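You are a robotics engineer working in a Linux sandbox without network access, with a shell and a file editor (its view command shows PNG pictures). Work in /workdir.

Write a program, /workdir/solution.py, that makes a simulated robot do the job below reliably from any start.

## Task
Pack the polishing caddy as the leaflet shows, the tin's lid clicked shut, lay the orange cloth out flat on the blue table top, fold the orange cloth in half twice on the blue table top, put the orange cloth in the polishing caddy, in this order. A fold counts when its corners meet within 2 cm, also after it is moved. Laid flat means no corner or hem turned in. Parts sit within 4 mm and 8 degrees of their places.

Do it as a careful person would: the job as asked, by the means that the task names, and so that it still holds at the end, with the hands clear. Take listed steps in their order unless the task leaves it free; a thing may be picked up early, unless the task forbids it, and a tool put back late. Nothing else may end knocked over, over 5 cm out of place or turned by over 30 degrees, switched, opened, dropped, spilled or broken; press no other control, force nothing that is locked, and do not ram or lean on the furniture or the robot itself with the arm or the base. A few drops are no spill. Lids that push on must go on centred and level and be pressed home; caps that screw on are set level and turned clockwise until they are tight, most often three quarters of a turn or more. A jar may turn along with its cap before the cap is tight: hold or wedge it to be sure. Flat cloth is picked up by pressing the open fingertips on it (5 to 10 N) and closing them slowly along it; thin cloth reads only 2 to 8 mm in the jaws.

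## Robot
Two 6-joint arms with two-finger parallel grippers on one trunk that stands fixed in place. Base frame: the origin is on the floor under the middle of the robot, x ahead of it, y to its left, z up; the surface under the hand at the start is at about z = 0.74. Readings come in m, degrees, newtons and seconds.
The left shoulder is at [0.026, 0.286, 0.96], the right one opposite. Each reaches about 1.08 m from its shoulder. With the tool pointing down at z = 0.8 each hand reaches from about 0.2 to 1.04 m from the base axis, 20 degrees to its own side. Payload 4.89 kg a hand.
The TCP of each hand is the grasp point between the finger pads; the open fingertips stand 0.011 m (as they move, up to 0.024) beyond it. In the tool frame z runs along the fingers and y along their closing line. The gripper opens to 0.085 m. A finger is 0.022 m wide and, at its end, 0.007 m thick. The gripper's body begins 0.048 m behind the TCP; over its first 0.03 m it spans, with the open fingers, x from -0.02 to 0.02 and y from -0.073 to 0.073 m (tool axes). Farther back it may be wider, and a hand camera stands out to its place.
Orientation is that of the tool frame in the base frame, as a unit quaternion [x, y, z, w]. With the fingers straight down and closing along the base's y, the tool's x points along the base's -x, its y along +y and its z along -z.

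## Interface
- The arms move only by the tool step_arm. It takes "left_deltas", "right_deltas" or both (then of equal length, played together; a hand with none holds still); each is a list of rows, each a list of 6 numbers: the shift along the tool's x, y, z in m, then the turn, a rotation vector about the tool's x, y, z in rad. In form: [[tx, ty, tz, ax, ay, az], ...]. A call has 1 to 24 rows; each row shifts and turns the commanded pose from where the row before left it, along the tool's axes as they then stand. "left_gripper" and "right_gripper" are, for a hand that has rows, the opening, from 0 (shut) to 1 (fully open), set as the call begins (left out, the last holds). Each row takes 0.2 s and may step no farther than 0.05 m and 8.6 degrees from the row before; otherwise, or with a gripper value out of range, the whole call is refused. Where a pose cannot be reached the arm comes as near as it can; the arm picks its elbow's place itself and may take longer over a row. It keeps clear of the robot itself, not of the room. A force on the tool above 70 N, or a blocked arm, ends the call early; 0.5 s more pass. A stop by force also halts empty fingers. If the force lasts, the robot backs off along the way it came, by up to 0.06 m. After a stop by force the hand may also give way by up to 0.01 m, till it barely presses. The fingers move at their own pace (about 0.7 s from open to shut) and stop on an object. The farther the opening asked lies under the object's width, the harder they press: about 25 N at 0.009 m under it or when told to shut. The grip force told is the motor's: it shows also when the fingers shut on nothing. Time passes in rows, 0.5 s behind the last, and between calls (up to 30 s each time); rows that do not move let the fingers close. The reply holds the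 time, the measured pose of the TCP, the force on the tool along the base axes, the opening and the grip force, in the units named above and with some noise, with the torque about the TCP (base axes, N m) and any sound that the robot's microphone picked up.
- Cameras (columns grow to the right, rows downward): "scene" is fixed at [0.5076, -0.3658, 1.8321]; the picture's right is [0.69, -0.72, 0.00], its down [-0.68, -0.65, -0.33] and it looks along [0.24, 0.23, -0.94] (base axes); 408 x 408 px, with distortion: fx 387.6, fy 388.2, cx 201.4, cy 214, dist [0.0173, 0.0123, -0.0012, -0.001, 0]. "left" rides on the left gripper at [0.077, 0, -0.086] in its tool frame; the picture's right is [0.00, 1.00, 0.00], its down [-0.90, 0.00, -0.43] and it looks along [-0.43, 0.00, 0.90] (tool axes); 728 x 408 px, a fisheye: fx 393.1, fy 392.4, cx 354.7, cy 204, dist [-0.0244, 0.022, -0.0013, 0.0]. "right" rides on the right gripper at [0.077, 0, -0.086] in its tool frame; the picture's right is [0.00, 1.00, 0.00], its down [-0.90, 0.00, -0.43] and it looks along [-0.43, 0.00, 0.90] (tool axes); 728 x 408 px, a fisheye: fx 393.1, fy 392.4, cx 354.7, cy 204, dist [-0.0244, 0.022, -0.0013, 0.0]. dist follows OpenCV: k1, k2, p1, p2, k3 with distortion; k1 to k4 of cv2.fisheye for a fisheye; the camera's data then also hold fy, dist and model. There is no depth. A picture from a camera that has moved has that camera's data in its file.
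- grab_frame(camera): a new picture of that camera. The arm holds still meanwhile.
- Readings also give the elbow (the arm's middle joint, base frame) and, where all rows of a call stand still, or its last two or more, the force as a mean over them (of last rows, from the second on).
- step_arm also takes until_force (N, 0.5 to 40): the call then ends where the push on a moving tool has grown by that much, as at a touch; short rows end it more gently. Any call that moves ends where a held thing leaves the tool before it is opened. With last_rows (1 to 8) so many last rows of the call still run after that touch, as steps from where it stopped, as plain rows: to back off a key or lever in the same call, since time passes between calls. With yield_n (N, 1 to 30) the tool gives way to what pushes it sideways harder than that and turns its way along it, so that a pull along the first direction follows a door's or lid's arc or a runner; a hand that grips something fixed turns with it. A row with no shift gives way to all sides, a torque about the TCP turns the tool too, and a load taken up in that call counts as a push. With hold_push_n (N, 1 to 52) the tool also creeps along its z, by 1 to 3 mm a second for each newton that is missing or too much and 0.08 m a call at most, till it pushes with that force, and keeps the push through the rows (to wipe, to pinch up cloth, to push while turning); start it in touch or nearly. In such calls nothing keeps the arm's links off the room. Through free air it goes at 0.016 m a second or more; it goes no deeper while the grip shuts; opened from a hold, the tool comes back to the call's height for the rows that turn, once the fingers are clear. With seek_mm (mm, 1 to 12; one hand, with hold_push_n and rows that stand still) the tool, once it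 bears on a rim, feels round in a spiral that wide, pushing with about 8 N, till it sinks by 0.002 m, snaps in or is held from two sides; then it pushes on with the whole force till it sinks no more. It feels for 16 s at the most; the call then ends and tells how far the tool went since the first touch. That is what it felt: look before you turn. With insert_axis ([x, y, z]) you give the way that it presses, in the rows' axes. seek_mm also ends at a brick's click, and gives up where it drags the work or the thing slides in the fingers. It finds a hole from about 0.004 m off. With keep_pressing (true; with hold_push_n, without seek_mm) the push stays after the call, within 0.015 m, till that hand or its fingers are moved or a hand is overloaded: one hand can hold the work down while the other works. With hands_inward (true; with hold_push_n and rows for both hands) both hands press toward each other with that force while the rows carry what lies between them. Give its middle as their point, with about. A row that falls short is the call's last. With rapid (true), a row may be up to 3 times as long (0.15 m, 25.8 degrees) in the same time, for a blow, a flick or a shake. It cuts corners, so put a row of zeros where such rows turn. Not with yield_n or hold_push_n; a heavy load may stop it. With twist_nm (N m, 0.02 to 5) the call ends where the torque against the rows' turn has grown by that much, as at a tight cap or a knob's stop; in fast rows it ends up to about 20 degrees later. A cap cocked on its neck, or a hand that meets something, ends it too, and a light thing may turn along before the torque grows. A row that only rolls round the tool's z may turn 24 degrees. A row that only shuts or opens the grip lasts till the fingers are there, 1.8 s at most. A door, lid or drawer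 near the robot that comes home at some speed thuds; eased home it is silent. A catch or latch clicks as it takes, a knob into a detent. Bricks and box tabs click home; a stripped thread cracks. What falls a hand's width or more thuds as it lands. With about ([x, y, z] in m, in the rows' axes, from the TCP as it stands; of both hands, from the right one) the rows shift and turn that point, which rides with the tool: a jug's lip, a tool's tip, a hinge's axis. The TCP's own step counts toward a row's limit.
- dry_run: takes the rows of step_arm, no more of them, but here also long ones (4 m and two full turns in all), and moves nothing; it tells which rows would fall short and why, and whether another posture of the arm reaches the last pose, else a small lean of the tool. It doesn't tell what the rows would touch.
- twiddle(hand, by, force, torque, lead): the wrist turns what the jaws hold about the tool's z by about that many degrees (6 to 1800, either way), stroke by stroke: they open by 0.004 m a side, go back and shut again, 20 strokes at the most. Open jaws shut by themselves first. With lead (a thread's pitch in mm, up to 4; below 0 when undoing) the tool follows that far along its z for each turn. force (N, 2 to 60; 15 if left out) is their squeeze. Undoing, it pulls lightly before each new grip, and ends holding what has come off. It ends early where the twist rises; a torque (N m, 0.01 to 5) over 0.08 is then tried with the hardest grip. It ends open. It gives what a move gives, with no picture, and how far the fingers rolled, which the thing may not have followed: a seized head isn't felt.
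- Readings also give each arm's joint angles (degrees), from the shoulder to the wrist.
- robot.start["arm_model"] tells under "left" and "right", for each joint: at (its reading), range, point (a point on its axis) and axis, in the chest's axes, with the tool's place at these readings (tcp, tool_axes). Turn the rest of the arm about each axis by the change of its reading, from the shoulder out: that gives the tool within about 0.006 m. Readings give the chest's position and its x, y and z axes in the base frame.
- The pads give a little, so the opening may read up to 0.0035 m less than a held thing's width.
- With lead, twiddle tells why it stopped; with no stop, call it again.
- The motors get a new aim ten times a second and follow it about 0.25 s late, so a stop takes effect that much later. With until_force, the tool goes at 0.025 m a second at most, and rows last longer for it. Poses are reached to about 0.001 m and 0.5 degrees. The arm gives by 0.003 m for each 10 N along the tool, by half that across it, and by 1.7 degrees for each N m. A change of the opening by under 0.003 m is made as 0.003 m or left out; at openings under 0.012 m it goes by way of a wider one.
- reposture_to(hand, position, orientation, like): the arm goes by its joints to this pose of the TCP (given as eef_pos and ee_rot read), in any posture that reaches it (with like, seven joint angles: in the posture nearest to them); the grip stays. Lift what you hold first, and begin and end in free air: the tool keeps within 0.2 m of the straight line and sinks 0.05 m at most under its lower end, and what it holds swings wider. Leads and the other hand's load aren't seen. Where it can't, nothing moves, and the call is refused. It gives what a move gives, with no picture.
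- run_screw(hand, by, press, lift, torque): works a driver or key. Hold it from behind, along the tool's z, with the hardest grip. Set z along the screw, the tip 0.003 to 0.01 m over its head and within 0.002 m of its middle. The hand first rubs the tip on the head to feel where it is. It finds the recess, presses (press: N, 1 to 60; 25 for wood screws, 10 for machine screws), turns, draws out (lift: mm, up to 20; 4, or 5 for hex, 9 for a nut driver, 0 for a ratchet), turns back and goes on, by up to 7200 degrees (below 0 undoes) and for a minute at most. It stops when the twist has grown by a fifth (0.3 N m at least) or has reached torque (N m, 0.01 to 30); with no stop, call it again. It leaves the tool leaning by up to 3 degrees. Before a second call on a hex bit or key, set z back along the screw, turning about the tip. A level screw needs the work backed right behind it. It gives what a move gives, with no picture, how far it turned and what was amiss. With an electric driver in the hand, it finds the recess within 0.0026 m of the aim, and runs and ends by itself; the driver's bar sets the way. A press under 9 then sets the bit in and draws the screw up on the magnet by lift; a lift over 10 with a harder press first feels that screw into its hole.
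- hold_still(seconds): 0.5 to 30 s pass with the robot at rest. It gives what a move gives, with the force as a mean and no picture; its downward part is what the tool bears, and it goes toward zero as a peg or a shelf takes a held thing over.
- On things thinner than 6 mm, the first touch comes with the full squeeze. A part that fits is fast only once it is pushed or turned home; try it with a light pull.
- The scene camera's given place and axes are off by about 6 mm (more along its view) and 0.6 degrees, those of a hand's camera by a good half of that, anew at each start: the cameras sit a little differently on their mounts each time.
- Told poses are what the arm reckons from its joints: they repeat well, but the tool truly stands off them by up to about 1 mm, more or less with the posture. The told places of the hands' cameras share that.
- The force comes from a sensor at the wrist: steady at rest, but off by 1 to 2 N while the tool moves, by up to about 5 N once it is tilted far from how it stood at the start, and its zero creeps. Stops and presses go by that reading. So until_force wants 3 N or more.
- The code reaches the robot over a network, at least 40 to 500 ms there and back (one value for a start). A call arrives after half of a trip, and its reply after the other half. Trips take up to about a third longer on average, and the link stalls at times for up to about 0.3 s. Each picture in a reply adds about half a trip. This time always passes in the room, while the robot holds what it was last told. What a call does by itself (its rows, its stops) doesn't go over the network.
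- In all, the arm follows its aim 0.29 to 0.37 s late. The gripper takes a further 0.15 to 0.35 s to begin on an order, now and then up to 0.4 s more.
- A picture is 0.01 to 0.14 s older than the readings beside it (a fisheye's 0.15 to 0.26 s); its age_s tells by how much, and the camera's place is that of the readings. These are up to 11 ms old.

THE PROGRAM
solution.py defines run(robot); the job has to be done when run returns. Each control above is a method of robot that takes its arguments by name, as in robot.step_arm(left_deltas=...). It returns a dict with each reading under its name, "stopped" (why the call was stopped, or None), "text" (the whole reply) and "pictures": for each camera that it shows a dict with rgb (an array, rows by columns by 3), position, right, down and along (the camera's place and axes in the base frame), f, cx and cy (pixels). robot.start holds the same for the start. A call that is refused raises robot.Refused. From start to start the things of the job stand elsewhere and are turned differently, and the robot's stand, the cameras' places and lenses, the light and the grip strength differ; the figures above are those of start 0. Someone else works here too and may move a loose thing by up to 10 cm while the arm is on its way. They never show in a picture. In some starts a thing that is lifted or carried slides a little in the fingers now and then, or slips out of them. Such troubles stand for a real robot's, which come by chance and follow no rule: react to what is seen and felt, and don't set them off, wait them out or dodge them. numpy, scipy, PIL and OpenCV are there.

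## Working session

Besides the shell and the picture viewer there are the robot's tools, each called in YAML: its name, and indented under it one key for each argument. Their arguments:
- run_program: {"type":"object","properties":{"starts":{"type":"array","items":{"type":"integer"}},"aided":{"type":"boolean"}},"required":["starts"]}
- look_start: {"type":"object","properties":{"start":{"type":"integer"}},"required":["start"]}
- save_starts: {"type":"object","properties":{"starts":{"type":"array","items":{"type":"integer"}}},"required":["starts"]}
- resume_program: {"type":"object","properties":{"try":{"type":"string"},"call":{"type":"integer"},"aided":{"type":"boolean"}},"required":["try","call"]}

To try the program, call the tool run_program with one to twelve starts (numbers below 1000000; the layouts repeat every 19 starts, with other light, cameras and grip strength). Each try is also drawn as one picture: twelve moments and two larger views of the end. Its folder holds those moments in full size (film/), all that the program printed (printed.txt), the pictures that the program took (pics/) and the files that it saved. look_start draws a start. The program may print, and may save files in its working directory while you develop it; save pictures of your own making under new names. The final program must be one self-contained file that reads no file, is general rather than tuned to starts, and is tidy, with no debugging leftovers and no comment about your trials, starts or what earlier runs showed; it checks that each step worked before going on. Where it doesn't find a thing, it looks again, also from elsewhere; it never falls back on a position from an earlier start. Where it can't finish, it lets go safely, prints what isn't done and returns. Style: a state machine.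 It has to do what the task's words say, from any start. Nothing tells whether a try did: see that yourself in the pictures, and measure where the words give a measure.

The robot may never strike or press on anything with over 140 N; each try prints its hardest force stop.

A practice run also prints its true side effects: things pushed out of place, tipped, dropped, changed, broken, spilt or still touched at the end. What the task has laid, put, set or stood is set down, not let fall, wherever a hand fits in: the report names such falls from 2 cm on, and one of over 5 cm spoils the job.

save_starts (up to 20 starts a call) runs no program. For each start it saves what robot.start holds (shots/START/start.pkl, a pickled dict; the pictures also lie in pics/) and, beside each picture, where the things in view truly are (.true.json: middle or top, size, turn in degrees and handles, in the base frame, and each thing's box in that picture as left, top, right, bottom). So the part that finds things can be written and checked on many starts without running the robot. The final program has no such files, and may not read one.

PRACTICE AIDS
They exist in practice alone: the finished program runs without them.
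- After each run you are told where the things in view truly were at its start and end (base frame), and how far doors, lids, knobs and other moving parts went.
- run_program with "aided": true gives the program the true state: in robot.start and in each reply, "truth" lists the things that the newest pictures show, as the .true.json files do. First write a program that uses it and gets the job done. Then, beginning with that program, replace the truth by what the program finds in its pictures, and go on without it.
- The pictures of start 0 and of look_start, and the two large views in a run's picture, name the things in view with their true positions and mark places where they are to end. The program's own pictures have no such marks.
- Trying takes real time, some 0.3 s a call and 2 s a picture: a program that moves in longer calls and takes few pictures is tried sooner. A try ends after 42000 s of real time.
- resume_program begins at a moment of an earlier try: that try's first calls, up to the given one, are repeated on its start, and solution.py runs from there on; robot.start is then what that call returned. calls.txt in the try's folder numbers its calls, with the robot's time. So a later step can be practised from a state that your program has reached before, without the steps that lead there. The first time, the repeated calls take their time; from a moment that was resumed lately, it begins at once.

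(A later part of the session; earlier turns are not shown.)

View /workdir/tmp/m.png

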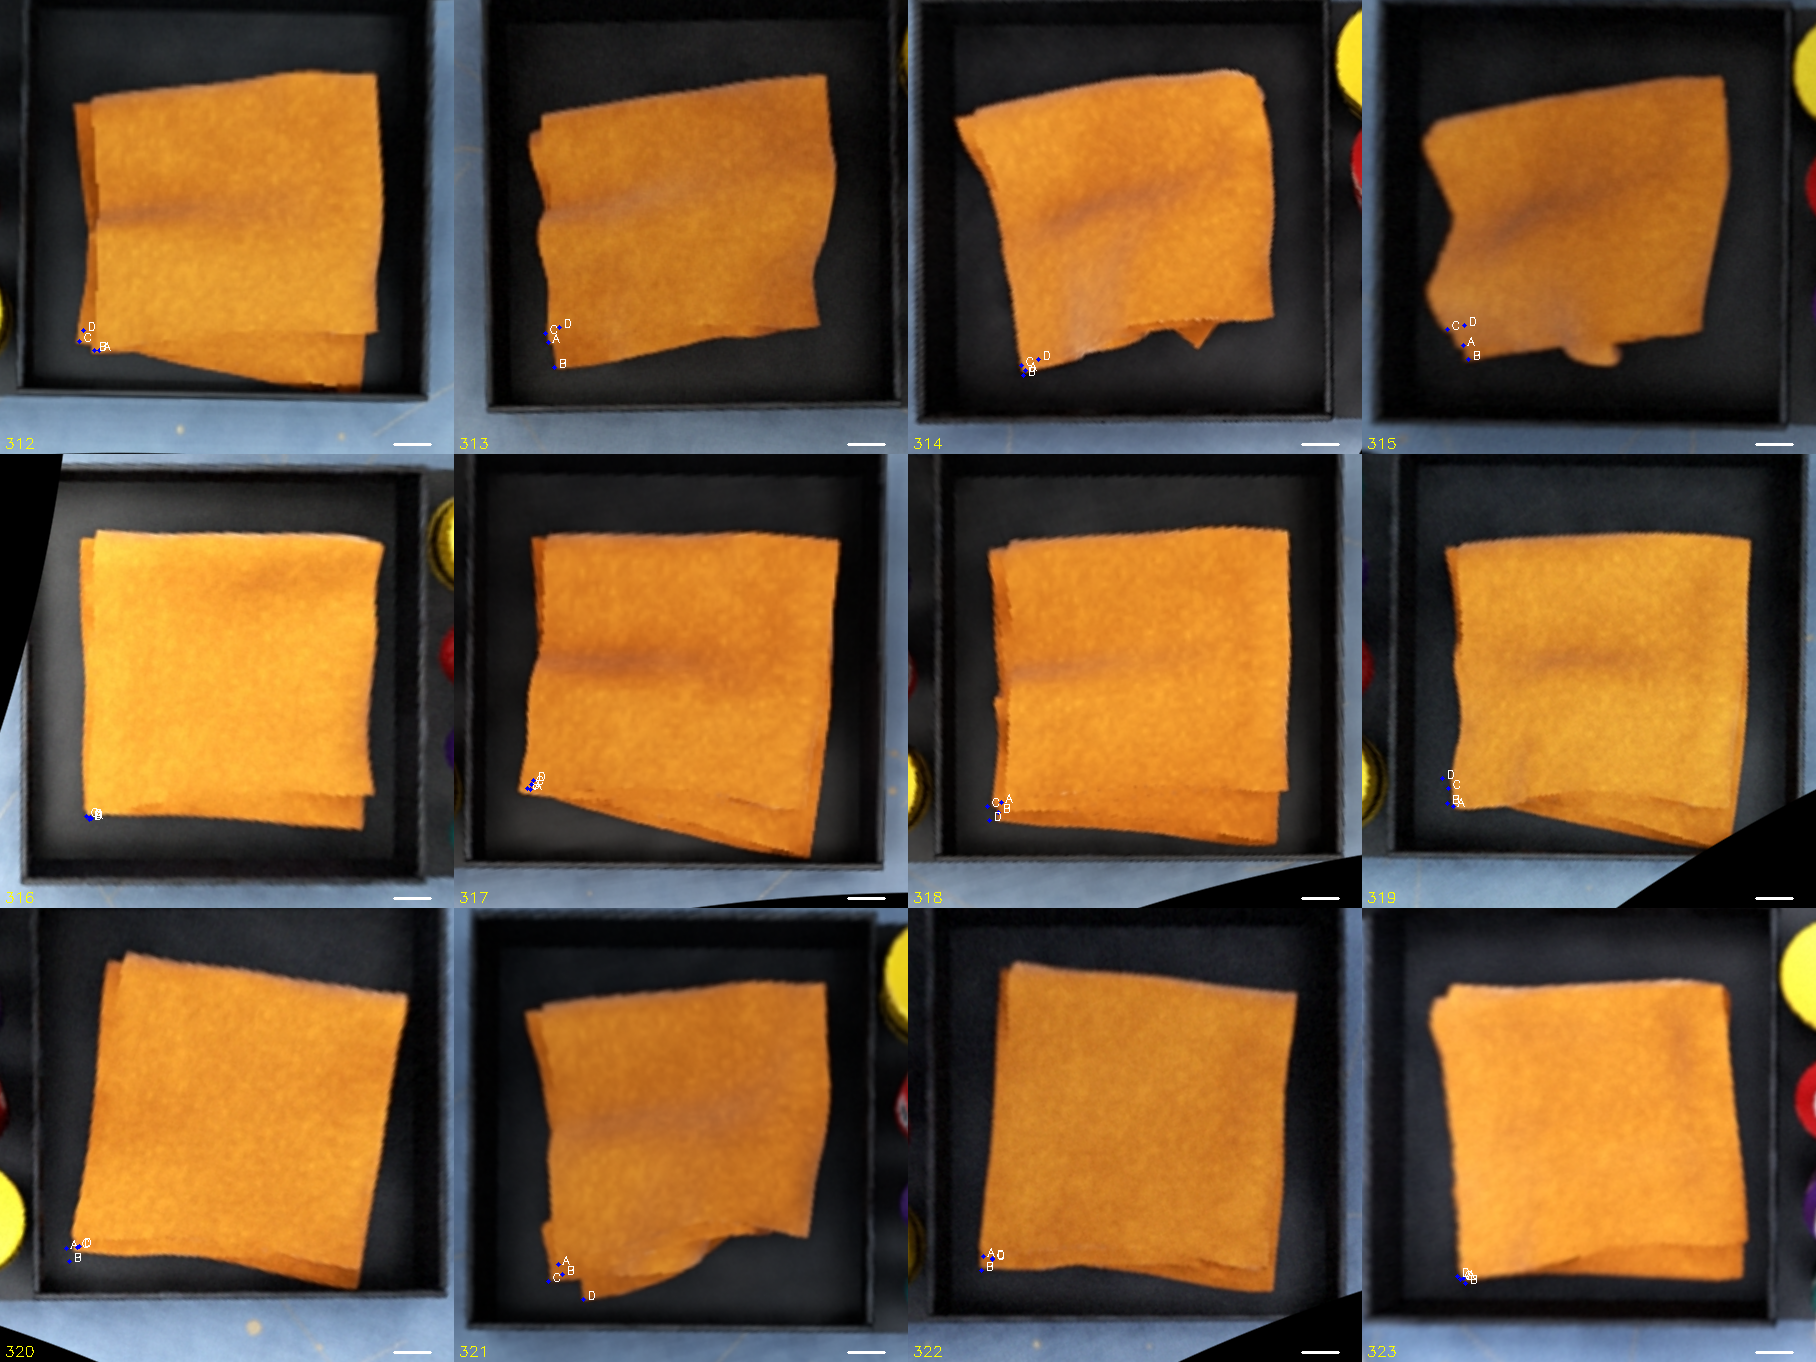

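View /workdir/tmp/m2.png

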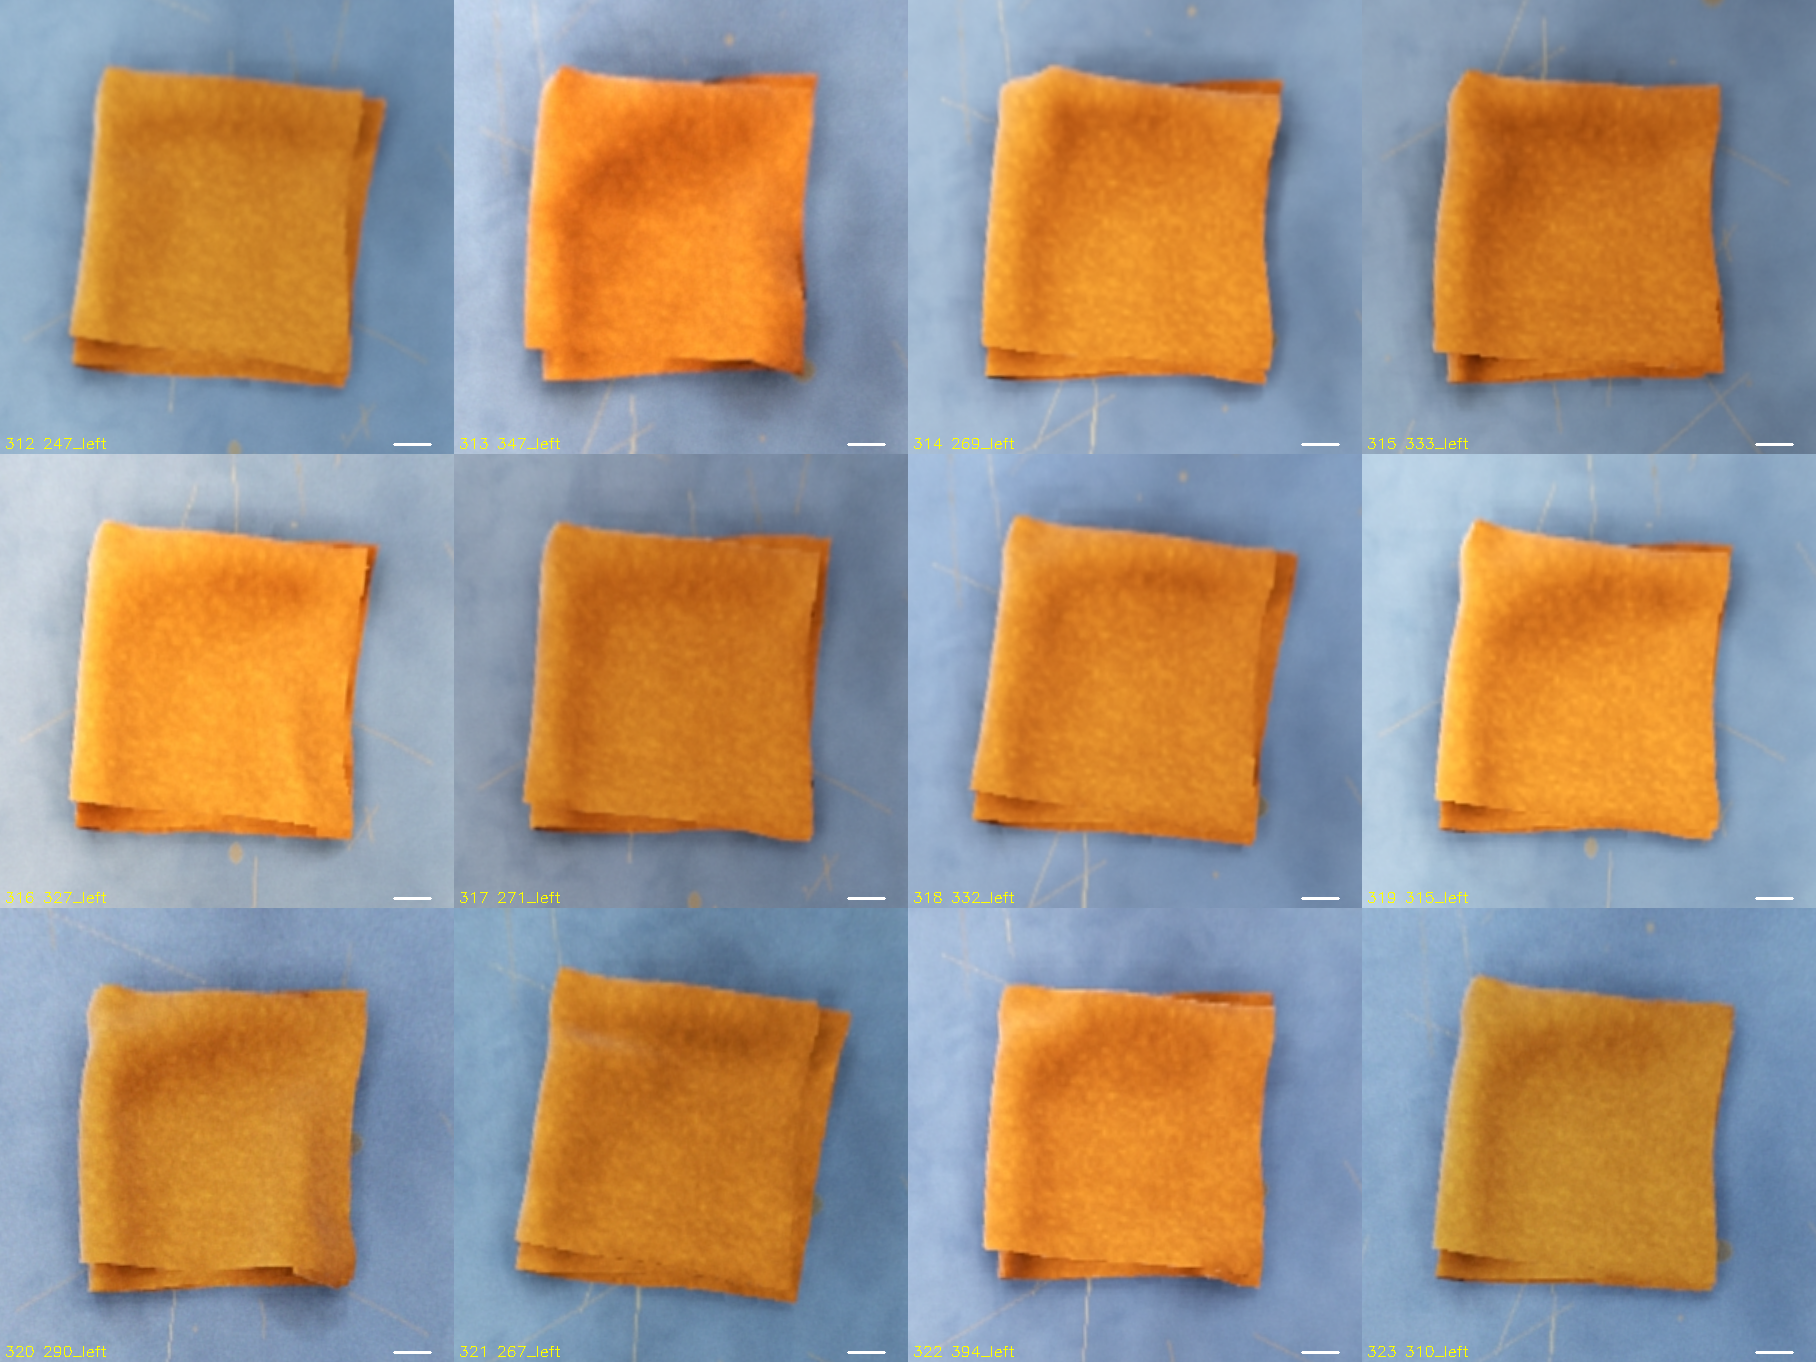

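```bash
cd /workdir && python3 tmp/ovu.py 038 tmp/chk38.py -2 && cp tmp/m.png tmp/m2.png && cat > tmp/hang.py <<'EOF'
import glob,sys,cv2,numpy as np
ims=[]
for s in sys.argv[2:]:
    P=sorted(glob.glob(f'runs/{sys.argv[1]}_start{s}/pics/*left.png')); im=cv2.imread(P[-1]); h=cv2.cvtColor(im,cv2.COLOR_BGR2HSV)
    m=((h[...,0]>6)&(h[...,0]<23)&(h[...,1]>170)&(h[...,2]>70)).astype(np.uint8); n,l,st,c=cv2.connectedComponentsWithStats(m); k=1+np.argmax(st[1:,4]); x,y=c[k].astype(int)
    b=cv2.copyMakeBorder(im,130,130,130,130,0)[y:y+260,x:x+260]; b=cv2.resize(b,(460,460),interpolation=cv2.INTER_CUBIC); cv2.putText(b,s,(4,14),0,0.5,(0,255,255),1); ims.append(b)
cv2.imwrite('tmp/m.png',np.vstack([np.hstack(ims[i:i+4]) for i in range(0,len(ims),4)]))
EOF
python3 tmp/hang.py 038 312 313 314 315 316 317 318 319 320 321 322 323
```

```text
(no output)
```

View /workdir/tmp/m.png

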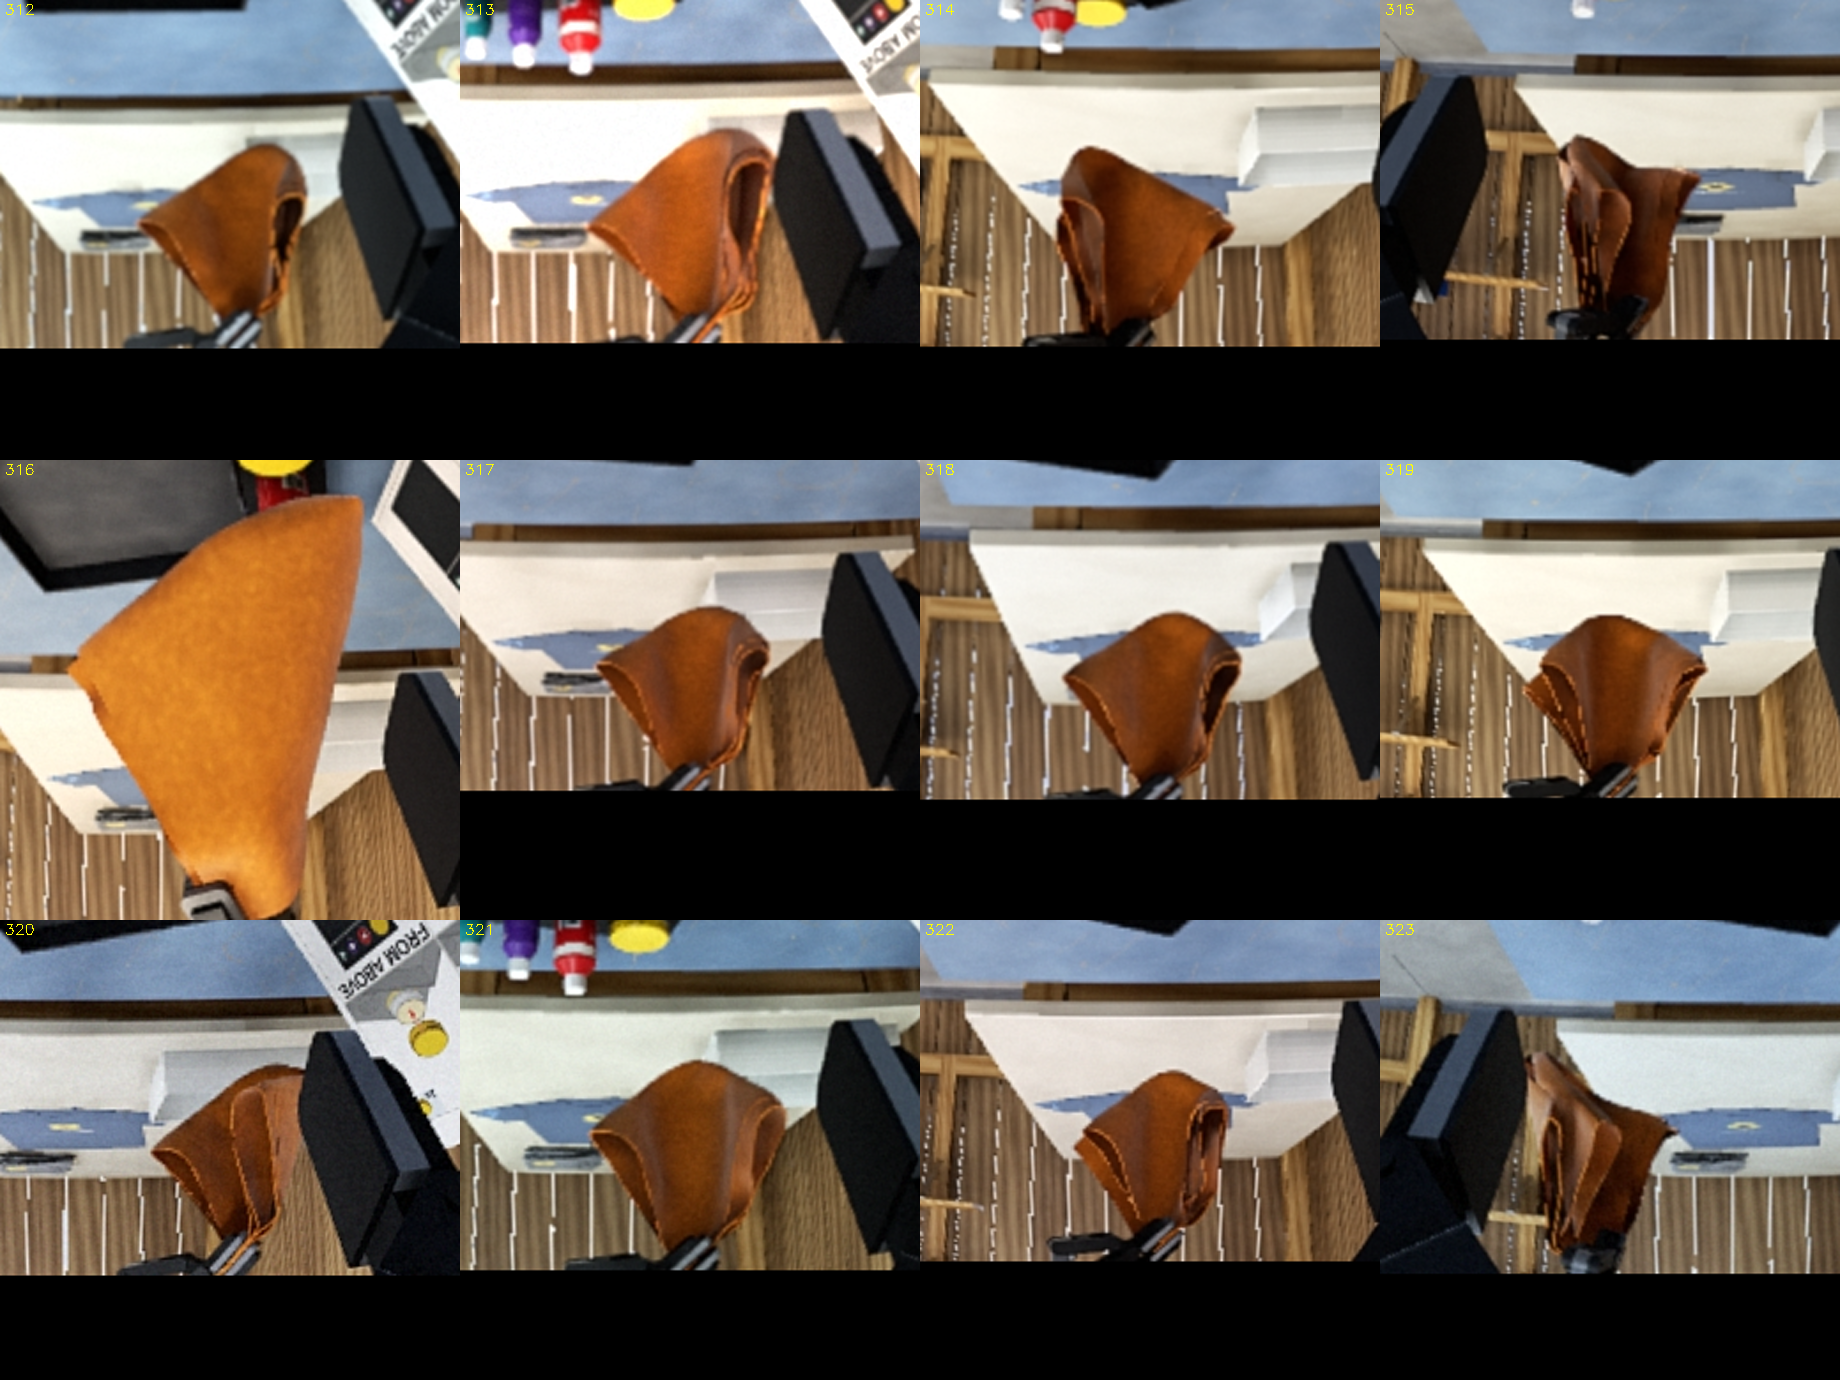

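View /workdir/tmp/m2.png

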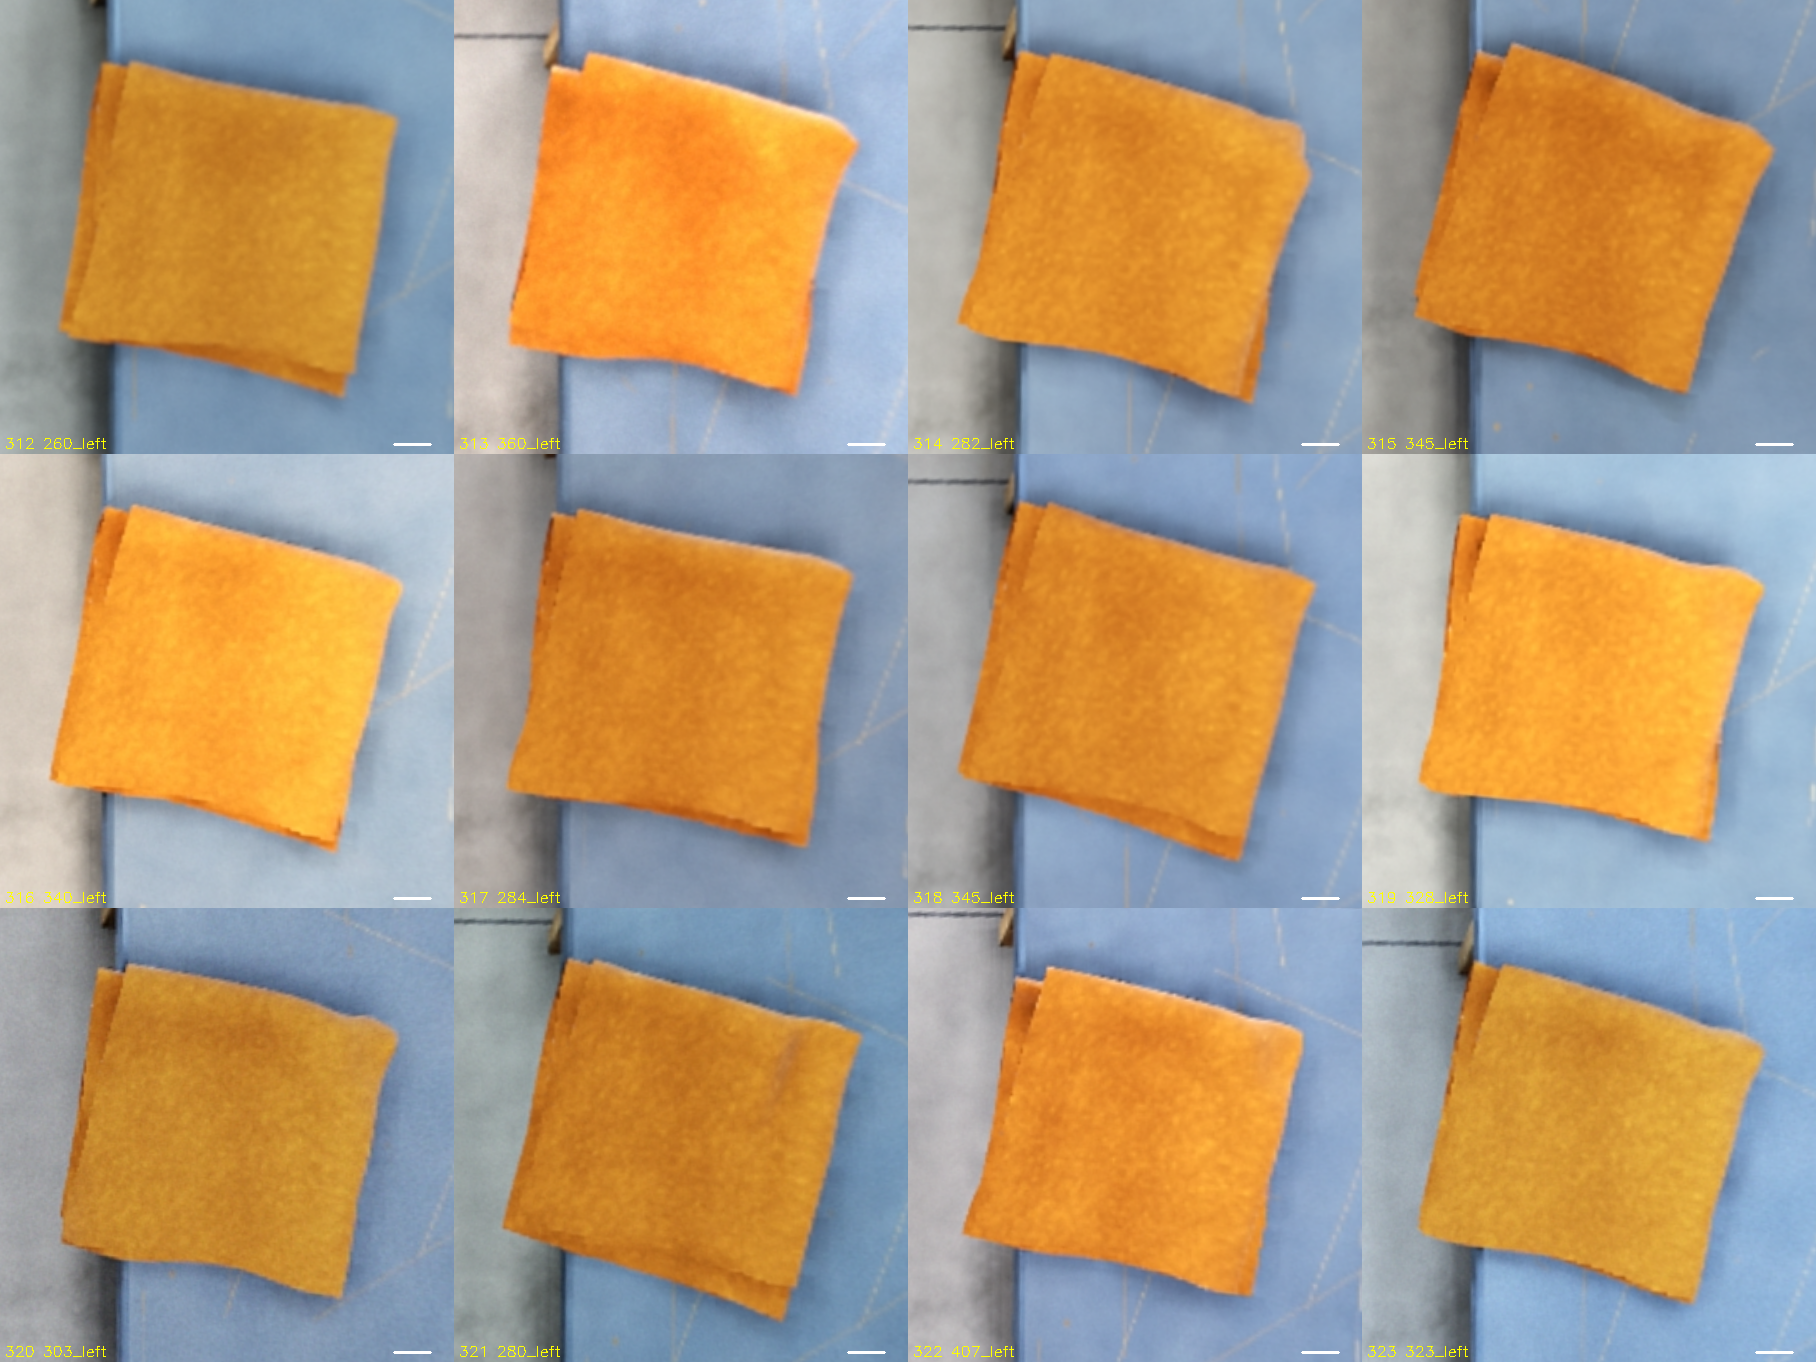

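```bash
cd /workdir; sed -n '/def lay_path/,$p' dev/e17.py | head -70; python3 tmp/ov2.py end 036 16 35 54 73 92 111 130 149 168 187 206 225; cat tmp/mk18.py; cat tmp/t17.py
```

```text
def lay_path(self, clamp, angle, first_tilt, last_tilt):
    way = turn(angle) @ clamp.diagonal
    end = on_caddy(self.scene.caddy, [0, TRAY, TABLE]) + turn(angle) @ flat(clamp.tip - clamp.middle) + way * 0.006
    return [dangling(clamp, end + way * ahead + Z * height, angle, 15 * share, last_tilt + (first_tilt - last_tilt) * share)
            for share, ahead, height in lay_curve(clamp.length, V['drag'], V.get('rest',0.022), 15) + [(0.0, -self.bite - 0.014, 0.034)]]
def take_packet(J):
    dump(J,'take_packet'); spy=J.robot; spy.state='take_packet'; log('== take_packet call',spy.calls); spy.cloth('   BEFORE')
    arms, corner = J.arms, J.open_corner
    diagonal = unit(J.scene.cloth.corners.mean(0) - corner)
    tip, middle = np.array([J.scene.edge - OFF_EDGE, corner[1] + J.bite, TABLE + 0.006]), corner + diagonal * 0.111
    length = (middle - tip) @ diagonal + 0.111
    clamp = Clamp(tip, middle, diagonal, length, 90 if V['flip'] else -90)
    tilt = J.roomiest((55, 50, 45), lambda tilt: [dipped(dangling(clamp, tip, 0, 0, tilt), 0.068, 0.055)], 0.068)
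    J.park("left")
    poses = dangling(clamp, tip, 0, 0, tilt)
    J.clamp_overhang(poses, 0.068, 0.031 + J.bite)
    arms.go(*[dangling(clamp, tip + diagonal * length * 0.7 * t * t + Z * (length + 0.06) * t, 0, 15 * t, tilt + (TILT - tilt) * t)
              for t in np.linspace(0, 1, 10)[1:]])
    J.check_hold("right")
    up=tip_of(arms.aim['right'])
    J.hop({'left':overlook(up+Y*0.06,0.26,-90,55)+np.r_[0,0,0.03,0,0,0]}); snap(J,'hang','left')
    if V['flip']:
        b=toward(BEARING); M=2*np.outer(b,b)-np.eye(3); M[2,2]=1
        arms.go(*[dangling(clamp._replace(roll=90-180*t), up, 0, 15*abs(1-2*t)*(t<0.5), TILT) for t in np.linspace(0,1,24)[1:]],angle=8.5)
        clamp=Clamp(tip,tip+M@(middle-tip),M@diagonal,length,-90)
        arms.go(dangling(clamp,up,0,15,TILT)); snap(J,'flipped','left')
    J.park('left')
    J.clamp, J.angle = clamp, 0.0
    return "carry_packet"
def lay_packet(J):
    spy=J.robot; spy.state='lay_packet'; log('== lay_packet call',spy.calls)
    arms, plan = J.arms, J.plan_lay([J.clamp])
    first, *rest, out = J.lay_path(*plan)
    arms.go({"right": arms.reach["right"].nearest(shifted(first["right"], Z * 0.035))})
    tray=on_caddy(J.scene.caddy,[0,TRAY,TABLE])
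    J.hop({'left':J.arms.reach['left'].nearest(overlook(tray,0.42,-80,35))}); snap(J,'lay0','left')
    way=[first]+rest
    for k in range(0,15,3): arms.go(*way[k:k+3], step=0.025); snap(J,f'lay{k+3}','left')
    J.unclamp(["right"], 0.022)
    pose = parted(out["right"], 0.022)
    arms.go({"right": pose}, step=0.008); snap(J,'layout','left')
    arms.go({"right": arms.reach["right"].nearest(np.r_[pose[:3] + Z * 0.08, pose[3], pose[4:] * 0.6])}, step=0.02)
    J.park('left'); J.hop({"right": overlook(tray, 0.26, 0)}); snap(J,'end','right'); spy.cloth('   END')
Job.fold_again=fold_again; Job.lay_path=lay_path; Job.take_packet=take_packet; Job.lay_packet=lay_packet
def play(J,state):
    for _ in range(16):
        state=getattr(J,state)()
        if state is None or state in V.get('stop',()): break
def run(robot):
    global STRIP_OUT
    V.update(VARS[KEYS[round(float(robot.start['pictures']['scene']['position'].sum()),4)]]); log('VAR',V); STRIP_OUT=V['out']
    spy=Spy(robot); J=spy.job=Job(spy)
    J.survey(); clear(J); play(J,'inspect_cloth')
import sys,pickle,glob,numpy as np
S=[16,35,54,73,92,111,130,149,168,187,206,225]
K={round(float(pickle.load(open(f'shots/{s}/start.pkl','rb'))['pictures']['scene']['position'].sum()),4):i for i,s in enumerate(S)}
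CAMS=[{h:{a:pickle.load(open(glob.glob(f'runs/036_start{s}/p1[23]_fold_once_{h[0]}.pkl')[0],'rb'))[a].tolist() for a in('mount','gains')} for h in('left','right')} for s in S]
L=np.round(pickle.load(open('runs/036_start35/state_fold_again_93.pkl','rb'))['leaflet'],3).tolist()
s=''.join(open(f'src/{f}.py').read() for f in 'motion pack vision finders scene packing folding job'.split())
open('solution.py','w').write(s+open('dev/hook.py').read()+open(sys.argv[1]).read()+f'\nKEYS={K}\nCAMS={CAMS}\nLEAFLET={L}\nVARS={sys.argv[2]}\n')
import os,sys; sys.path.insert(0,'/workdir/dev'); EXP=(sys.argv+['e17'])[1]; sys.argv=['x']
src=open('/workdir/dev/sim.py').read().split("if __name__")[0]; exec(src)
os.chdir('/workdir/tmp'); exec(open('/workdir/dev/hook.py').read()); exec(open('/workdir/dev/'+EXP+'.py').read())
tail=open('/workdir/solution.py').read().split('\nKEYS=')[1]; exec('KEYS='+tail)
for n in (16,168,225,130):
    W=World(n); W.trace=[]; W.start['truth']=list(W.T.values())
    _S=Spy.__init__
    def init(s,r,_S=_S): _S(s,r); W.spy=s; 
    Spy.__init__=init
    World.state=property(lambda s:s.spy.state); World.job=property(lambda s:s.spy.job)
    os.chdir('/workdir/tmp'); run(W); print(n,V,W.t,W.least); Spy.__init__=_STraceback (most recent call last):
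  File "/workdir/tmp/ov2.py", line 21, in <module>
    ims.append(rect(P[-1],f'{s} {tag}'))
                    ~^^^^
IndexError: list index out of range
```

View /workdir/tmp/m.png

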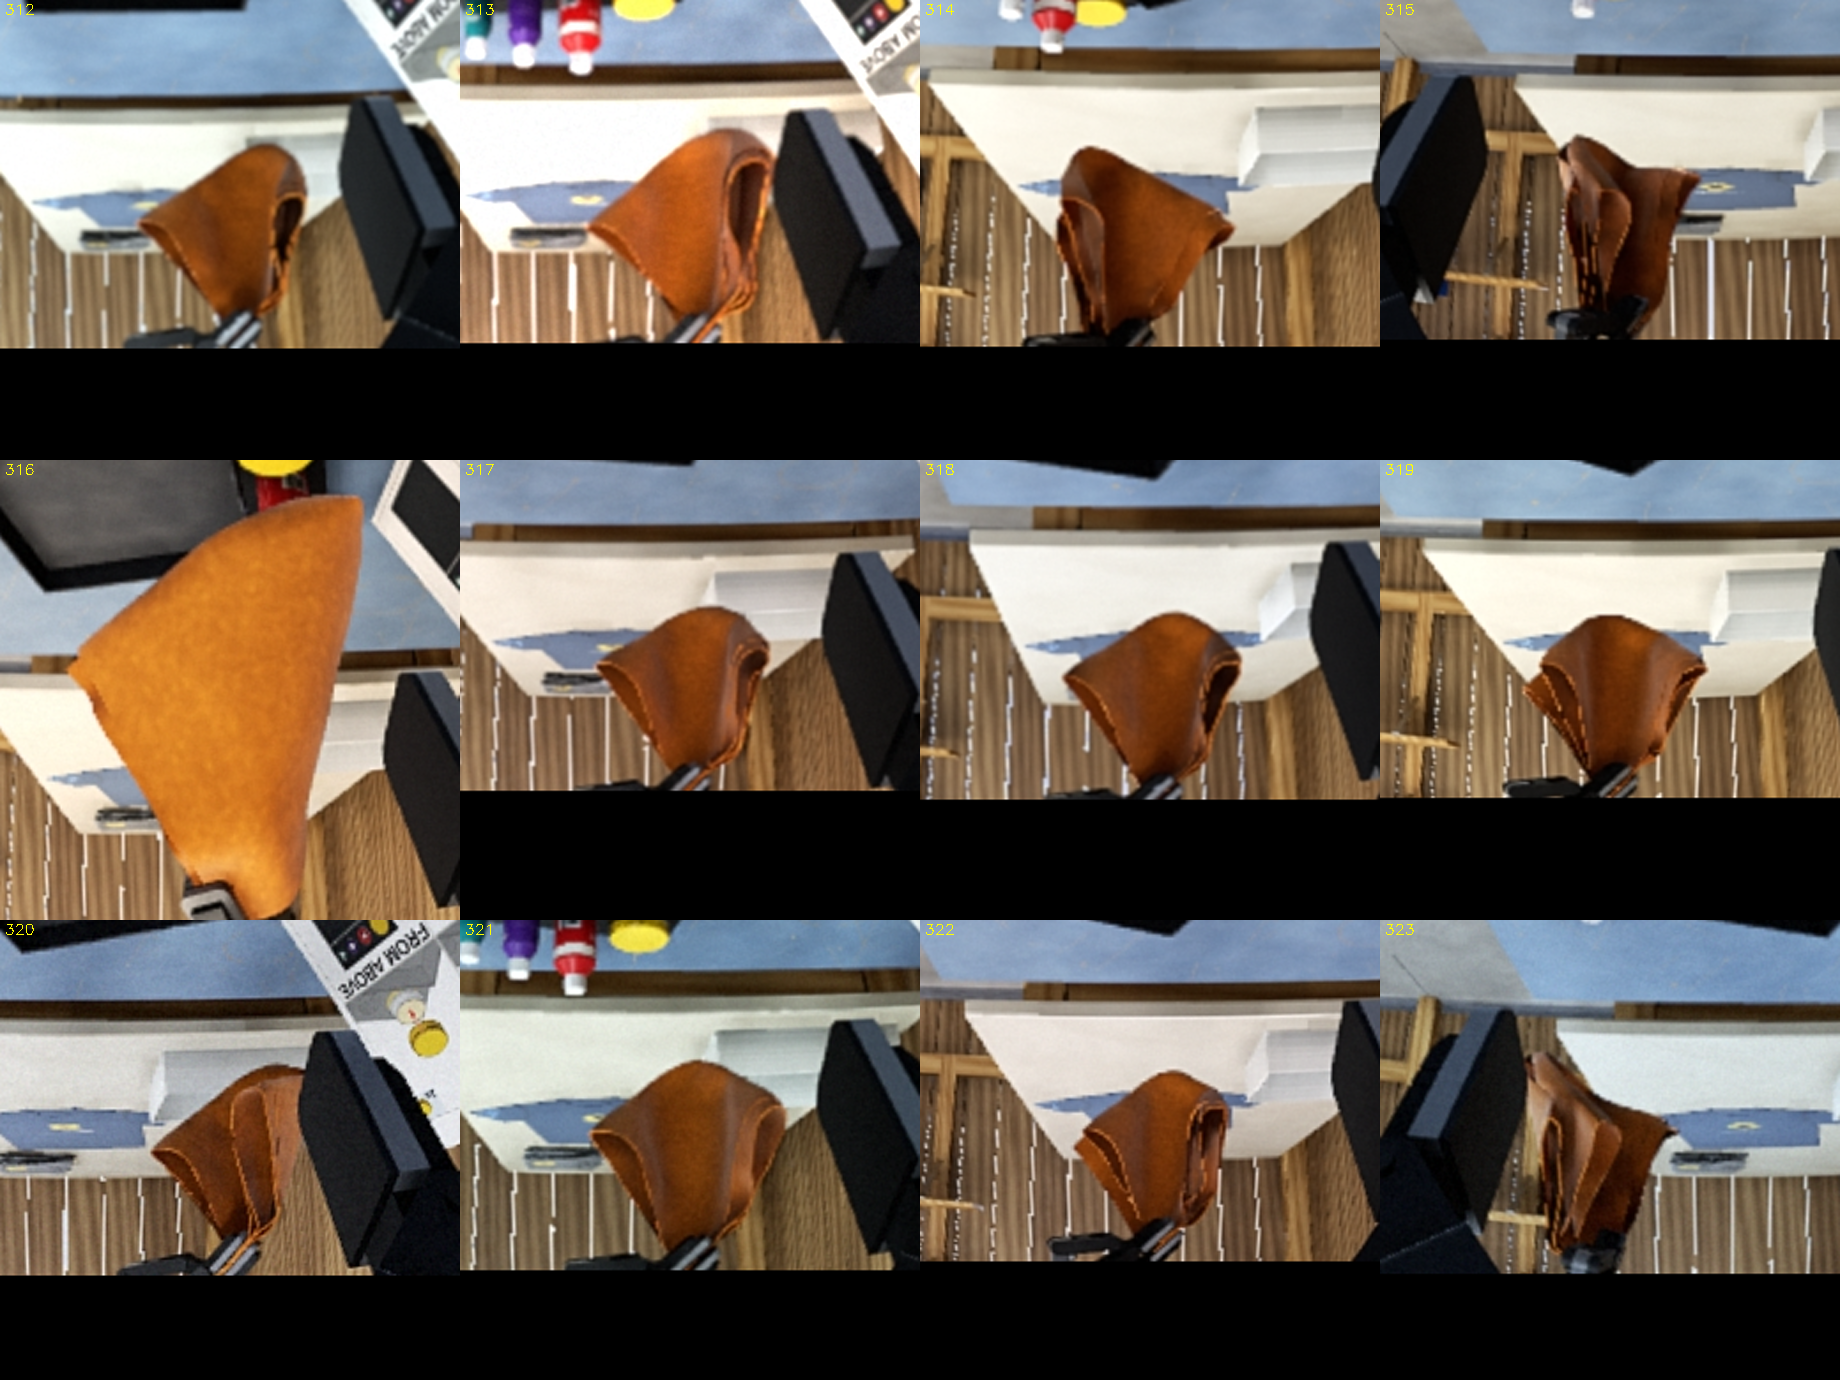

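```bash
cd /workdir && for s in 16 35 54 73 92 111 130 149 168 187 206 225; do echo $s $(ls runs/036_start$s | grep -E '^p[0-9]+_(lay|end|hang|flip).*png' | tr '\n' ' ') $(grep -h "END" runs/036_start$s/log.txt | tail -1 | sed 's/.*open/open/'); done; python3 - <<'EOF'
import glob,cv2,numpy as np,re
rows=[]
for s in (16,92,168,54,130,206):
    ims=[]
    for tag in ('lay3','lay6','lay9','lay12','lay15','end'):
        P=glob.glob(f'/workdir/runs/036_start{s}/p*_{tag}_*.png')
        if not P: ims.append(np.zeros((250,310,3),np.uint8)); continue
        im=cv2.imread(P[0]); h=cv2.cvtColor(im,cv2.COLOR_BGR2HSV)
        m=((h[...,0]>6)&(h[...,0]<23)&(h[...,1]>170)&(h[...,2]>70)).astype(np.uint8); n,l,st,c=cv2.connectedComponentsWithStats(m); k=1+np.argmax(st[1:,4]); x,y=c[k].astype(int)
        r=175 if tag=='end' else 100
        b=cv2.copyMakeBorder(im,r,r,int(r*1.24),int(r*1.24),0)[y:y+2*r,x:x+2*int(r*1.24)][::-1,::-1]; b=cv2.resize(b,(310,250),interpolation=cv2.INTER_CUBIC); cv2.putText(b,f'{s} {tag}',(4,14),0,0.5,(0,255,255),1); ims.append(b)
    rows.append(np.hstack(ims))
cv2.imwrite('/workdir/tmp/m.png',np.vstack(rows))
EOF
```

```text
16
35 p26_hang_l.png p28_lay0_l.png p29_lay3_l.png p30_lay6_l.png p31_lay9_l.png p32_lay12_l.png p33_lay15_l.png p34_layout_l.png p35_end_r.png open 0.26 top 0.764 gap 10
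54 p26_hang_l.png p27_flipped_l.png p29_lay0_l.png p30_lay3_l.png p31_lay6_l.png p32_lay9_l.png p33_lay12_l.png p34_lay15_l.png p35_layout_l.png p36_end_r.png open 0.25 top 0.777 gap 27
73 p26_hang_l.png p27_flipped_l.png p29_lay0_l.png p30_lay3_l.png p31_lay6_l.png p32_lay9_l.png p33_lay12_l.png p34_lay15_l.png p35_layout_l.png p36_end_r.png open 0.22 top 0.784 gap 17
92 p27_hang_l.png p29_lay0_l.png p30_lay3_l.png p31_lay6_l.png p32_lay9_l.png p33_lay12_l.png p34_lay15_l.png p35_layout_l.png p36_end_r.png open 0.27 top 0.766 gap 34
111 p39_hang_l.png
130 p27_hang_l.png p28_flipped_l.png p30_lay0_l.png p31_lay3_l.png p32_lay6_l.png p33_lay9_l.png p34_lay12_l.png p35_lay15_l.png p36_layout_l.png p37_end_r.png open 0.27 top 0.766 gap 22
149 p26_hang_l.png p27_flipped_l.png p29_lay0_l.png p30_lay3_l.png p31_lay6_l.png p32_lay9_l.png p33_lay12_l.png p34_lay15_l.png p35_layout_l.png p36_end_r.png open 0.4 top 0.799 gap 313
168 p26_hang_l.png p28_lay0_l.png p29_lay3_l.png p30_lay6_l.png p31_lay9_l.png p32_lay12_l.png p33_lay15_l.png p34_layout_l.png p35_end_r.png open 0.26 top 0.769 gap 15
187 p26_hang_l.png p28_lay0_l.png p29_lay3_l.png p30_lay6_l.png p31_lay9_l.png p32_lay12_l.png p33_lay15_l.png p34_layout_l.png p35_end_r.png open 0.27 top 0.767 gap 19
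206 p26_hang_l.png p27_flipped_l.png p29_lay0_l.png p30_lay3_l.png p31_lay6_l.png p32_lay9_l.png p33_lay12_l.png p34_lay15_l.png p35_layout_l.png p36_end_r.png open 0.27 top 0.767 gap 39
225 p34_hang_l.png p35_flipped_l.png p37_lay0_l.png p38_lay3_l.png p39_lay6_l.png p40_lay9_l.png p41_lay12_l.png p42_lay15_l.png p43_layout_l.png p44_end_r.png open 0.25 top 0.772 gap 43
```

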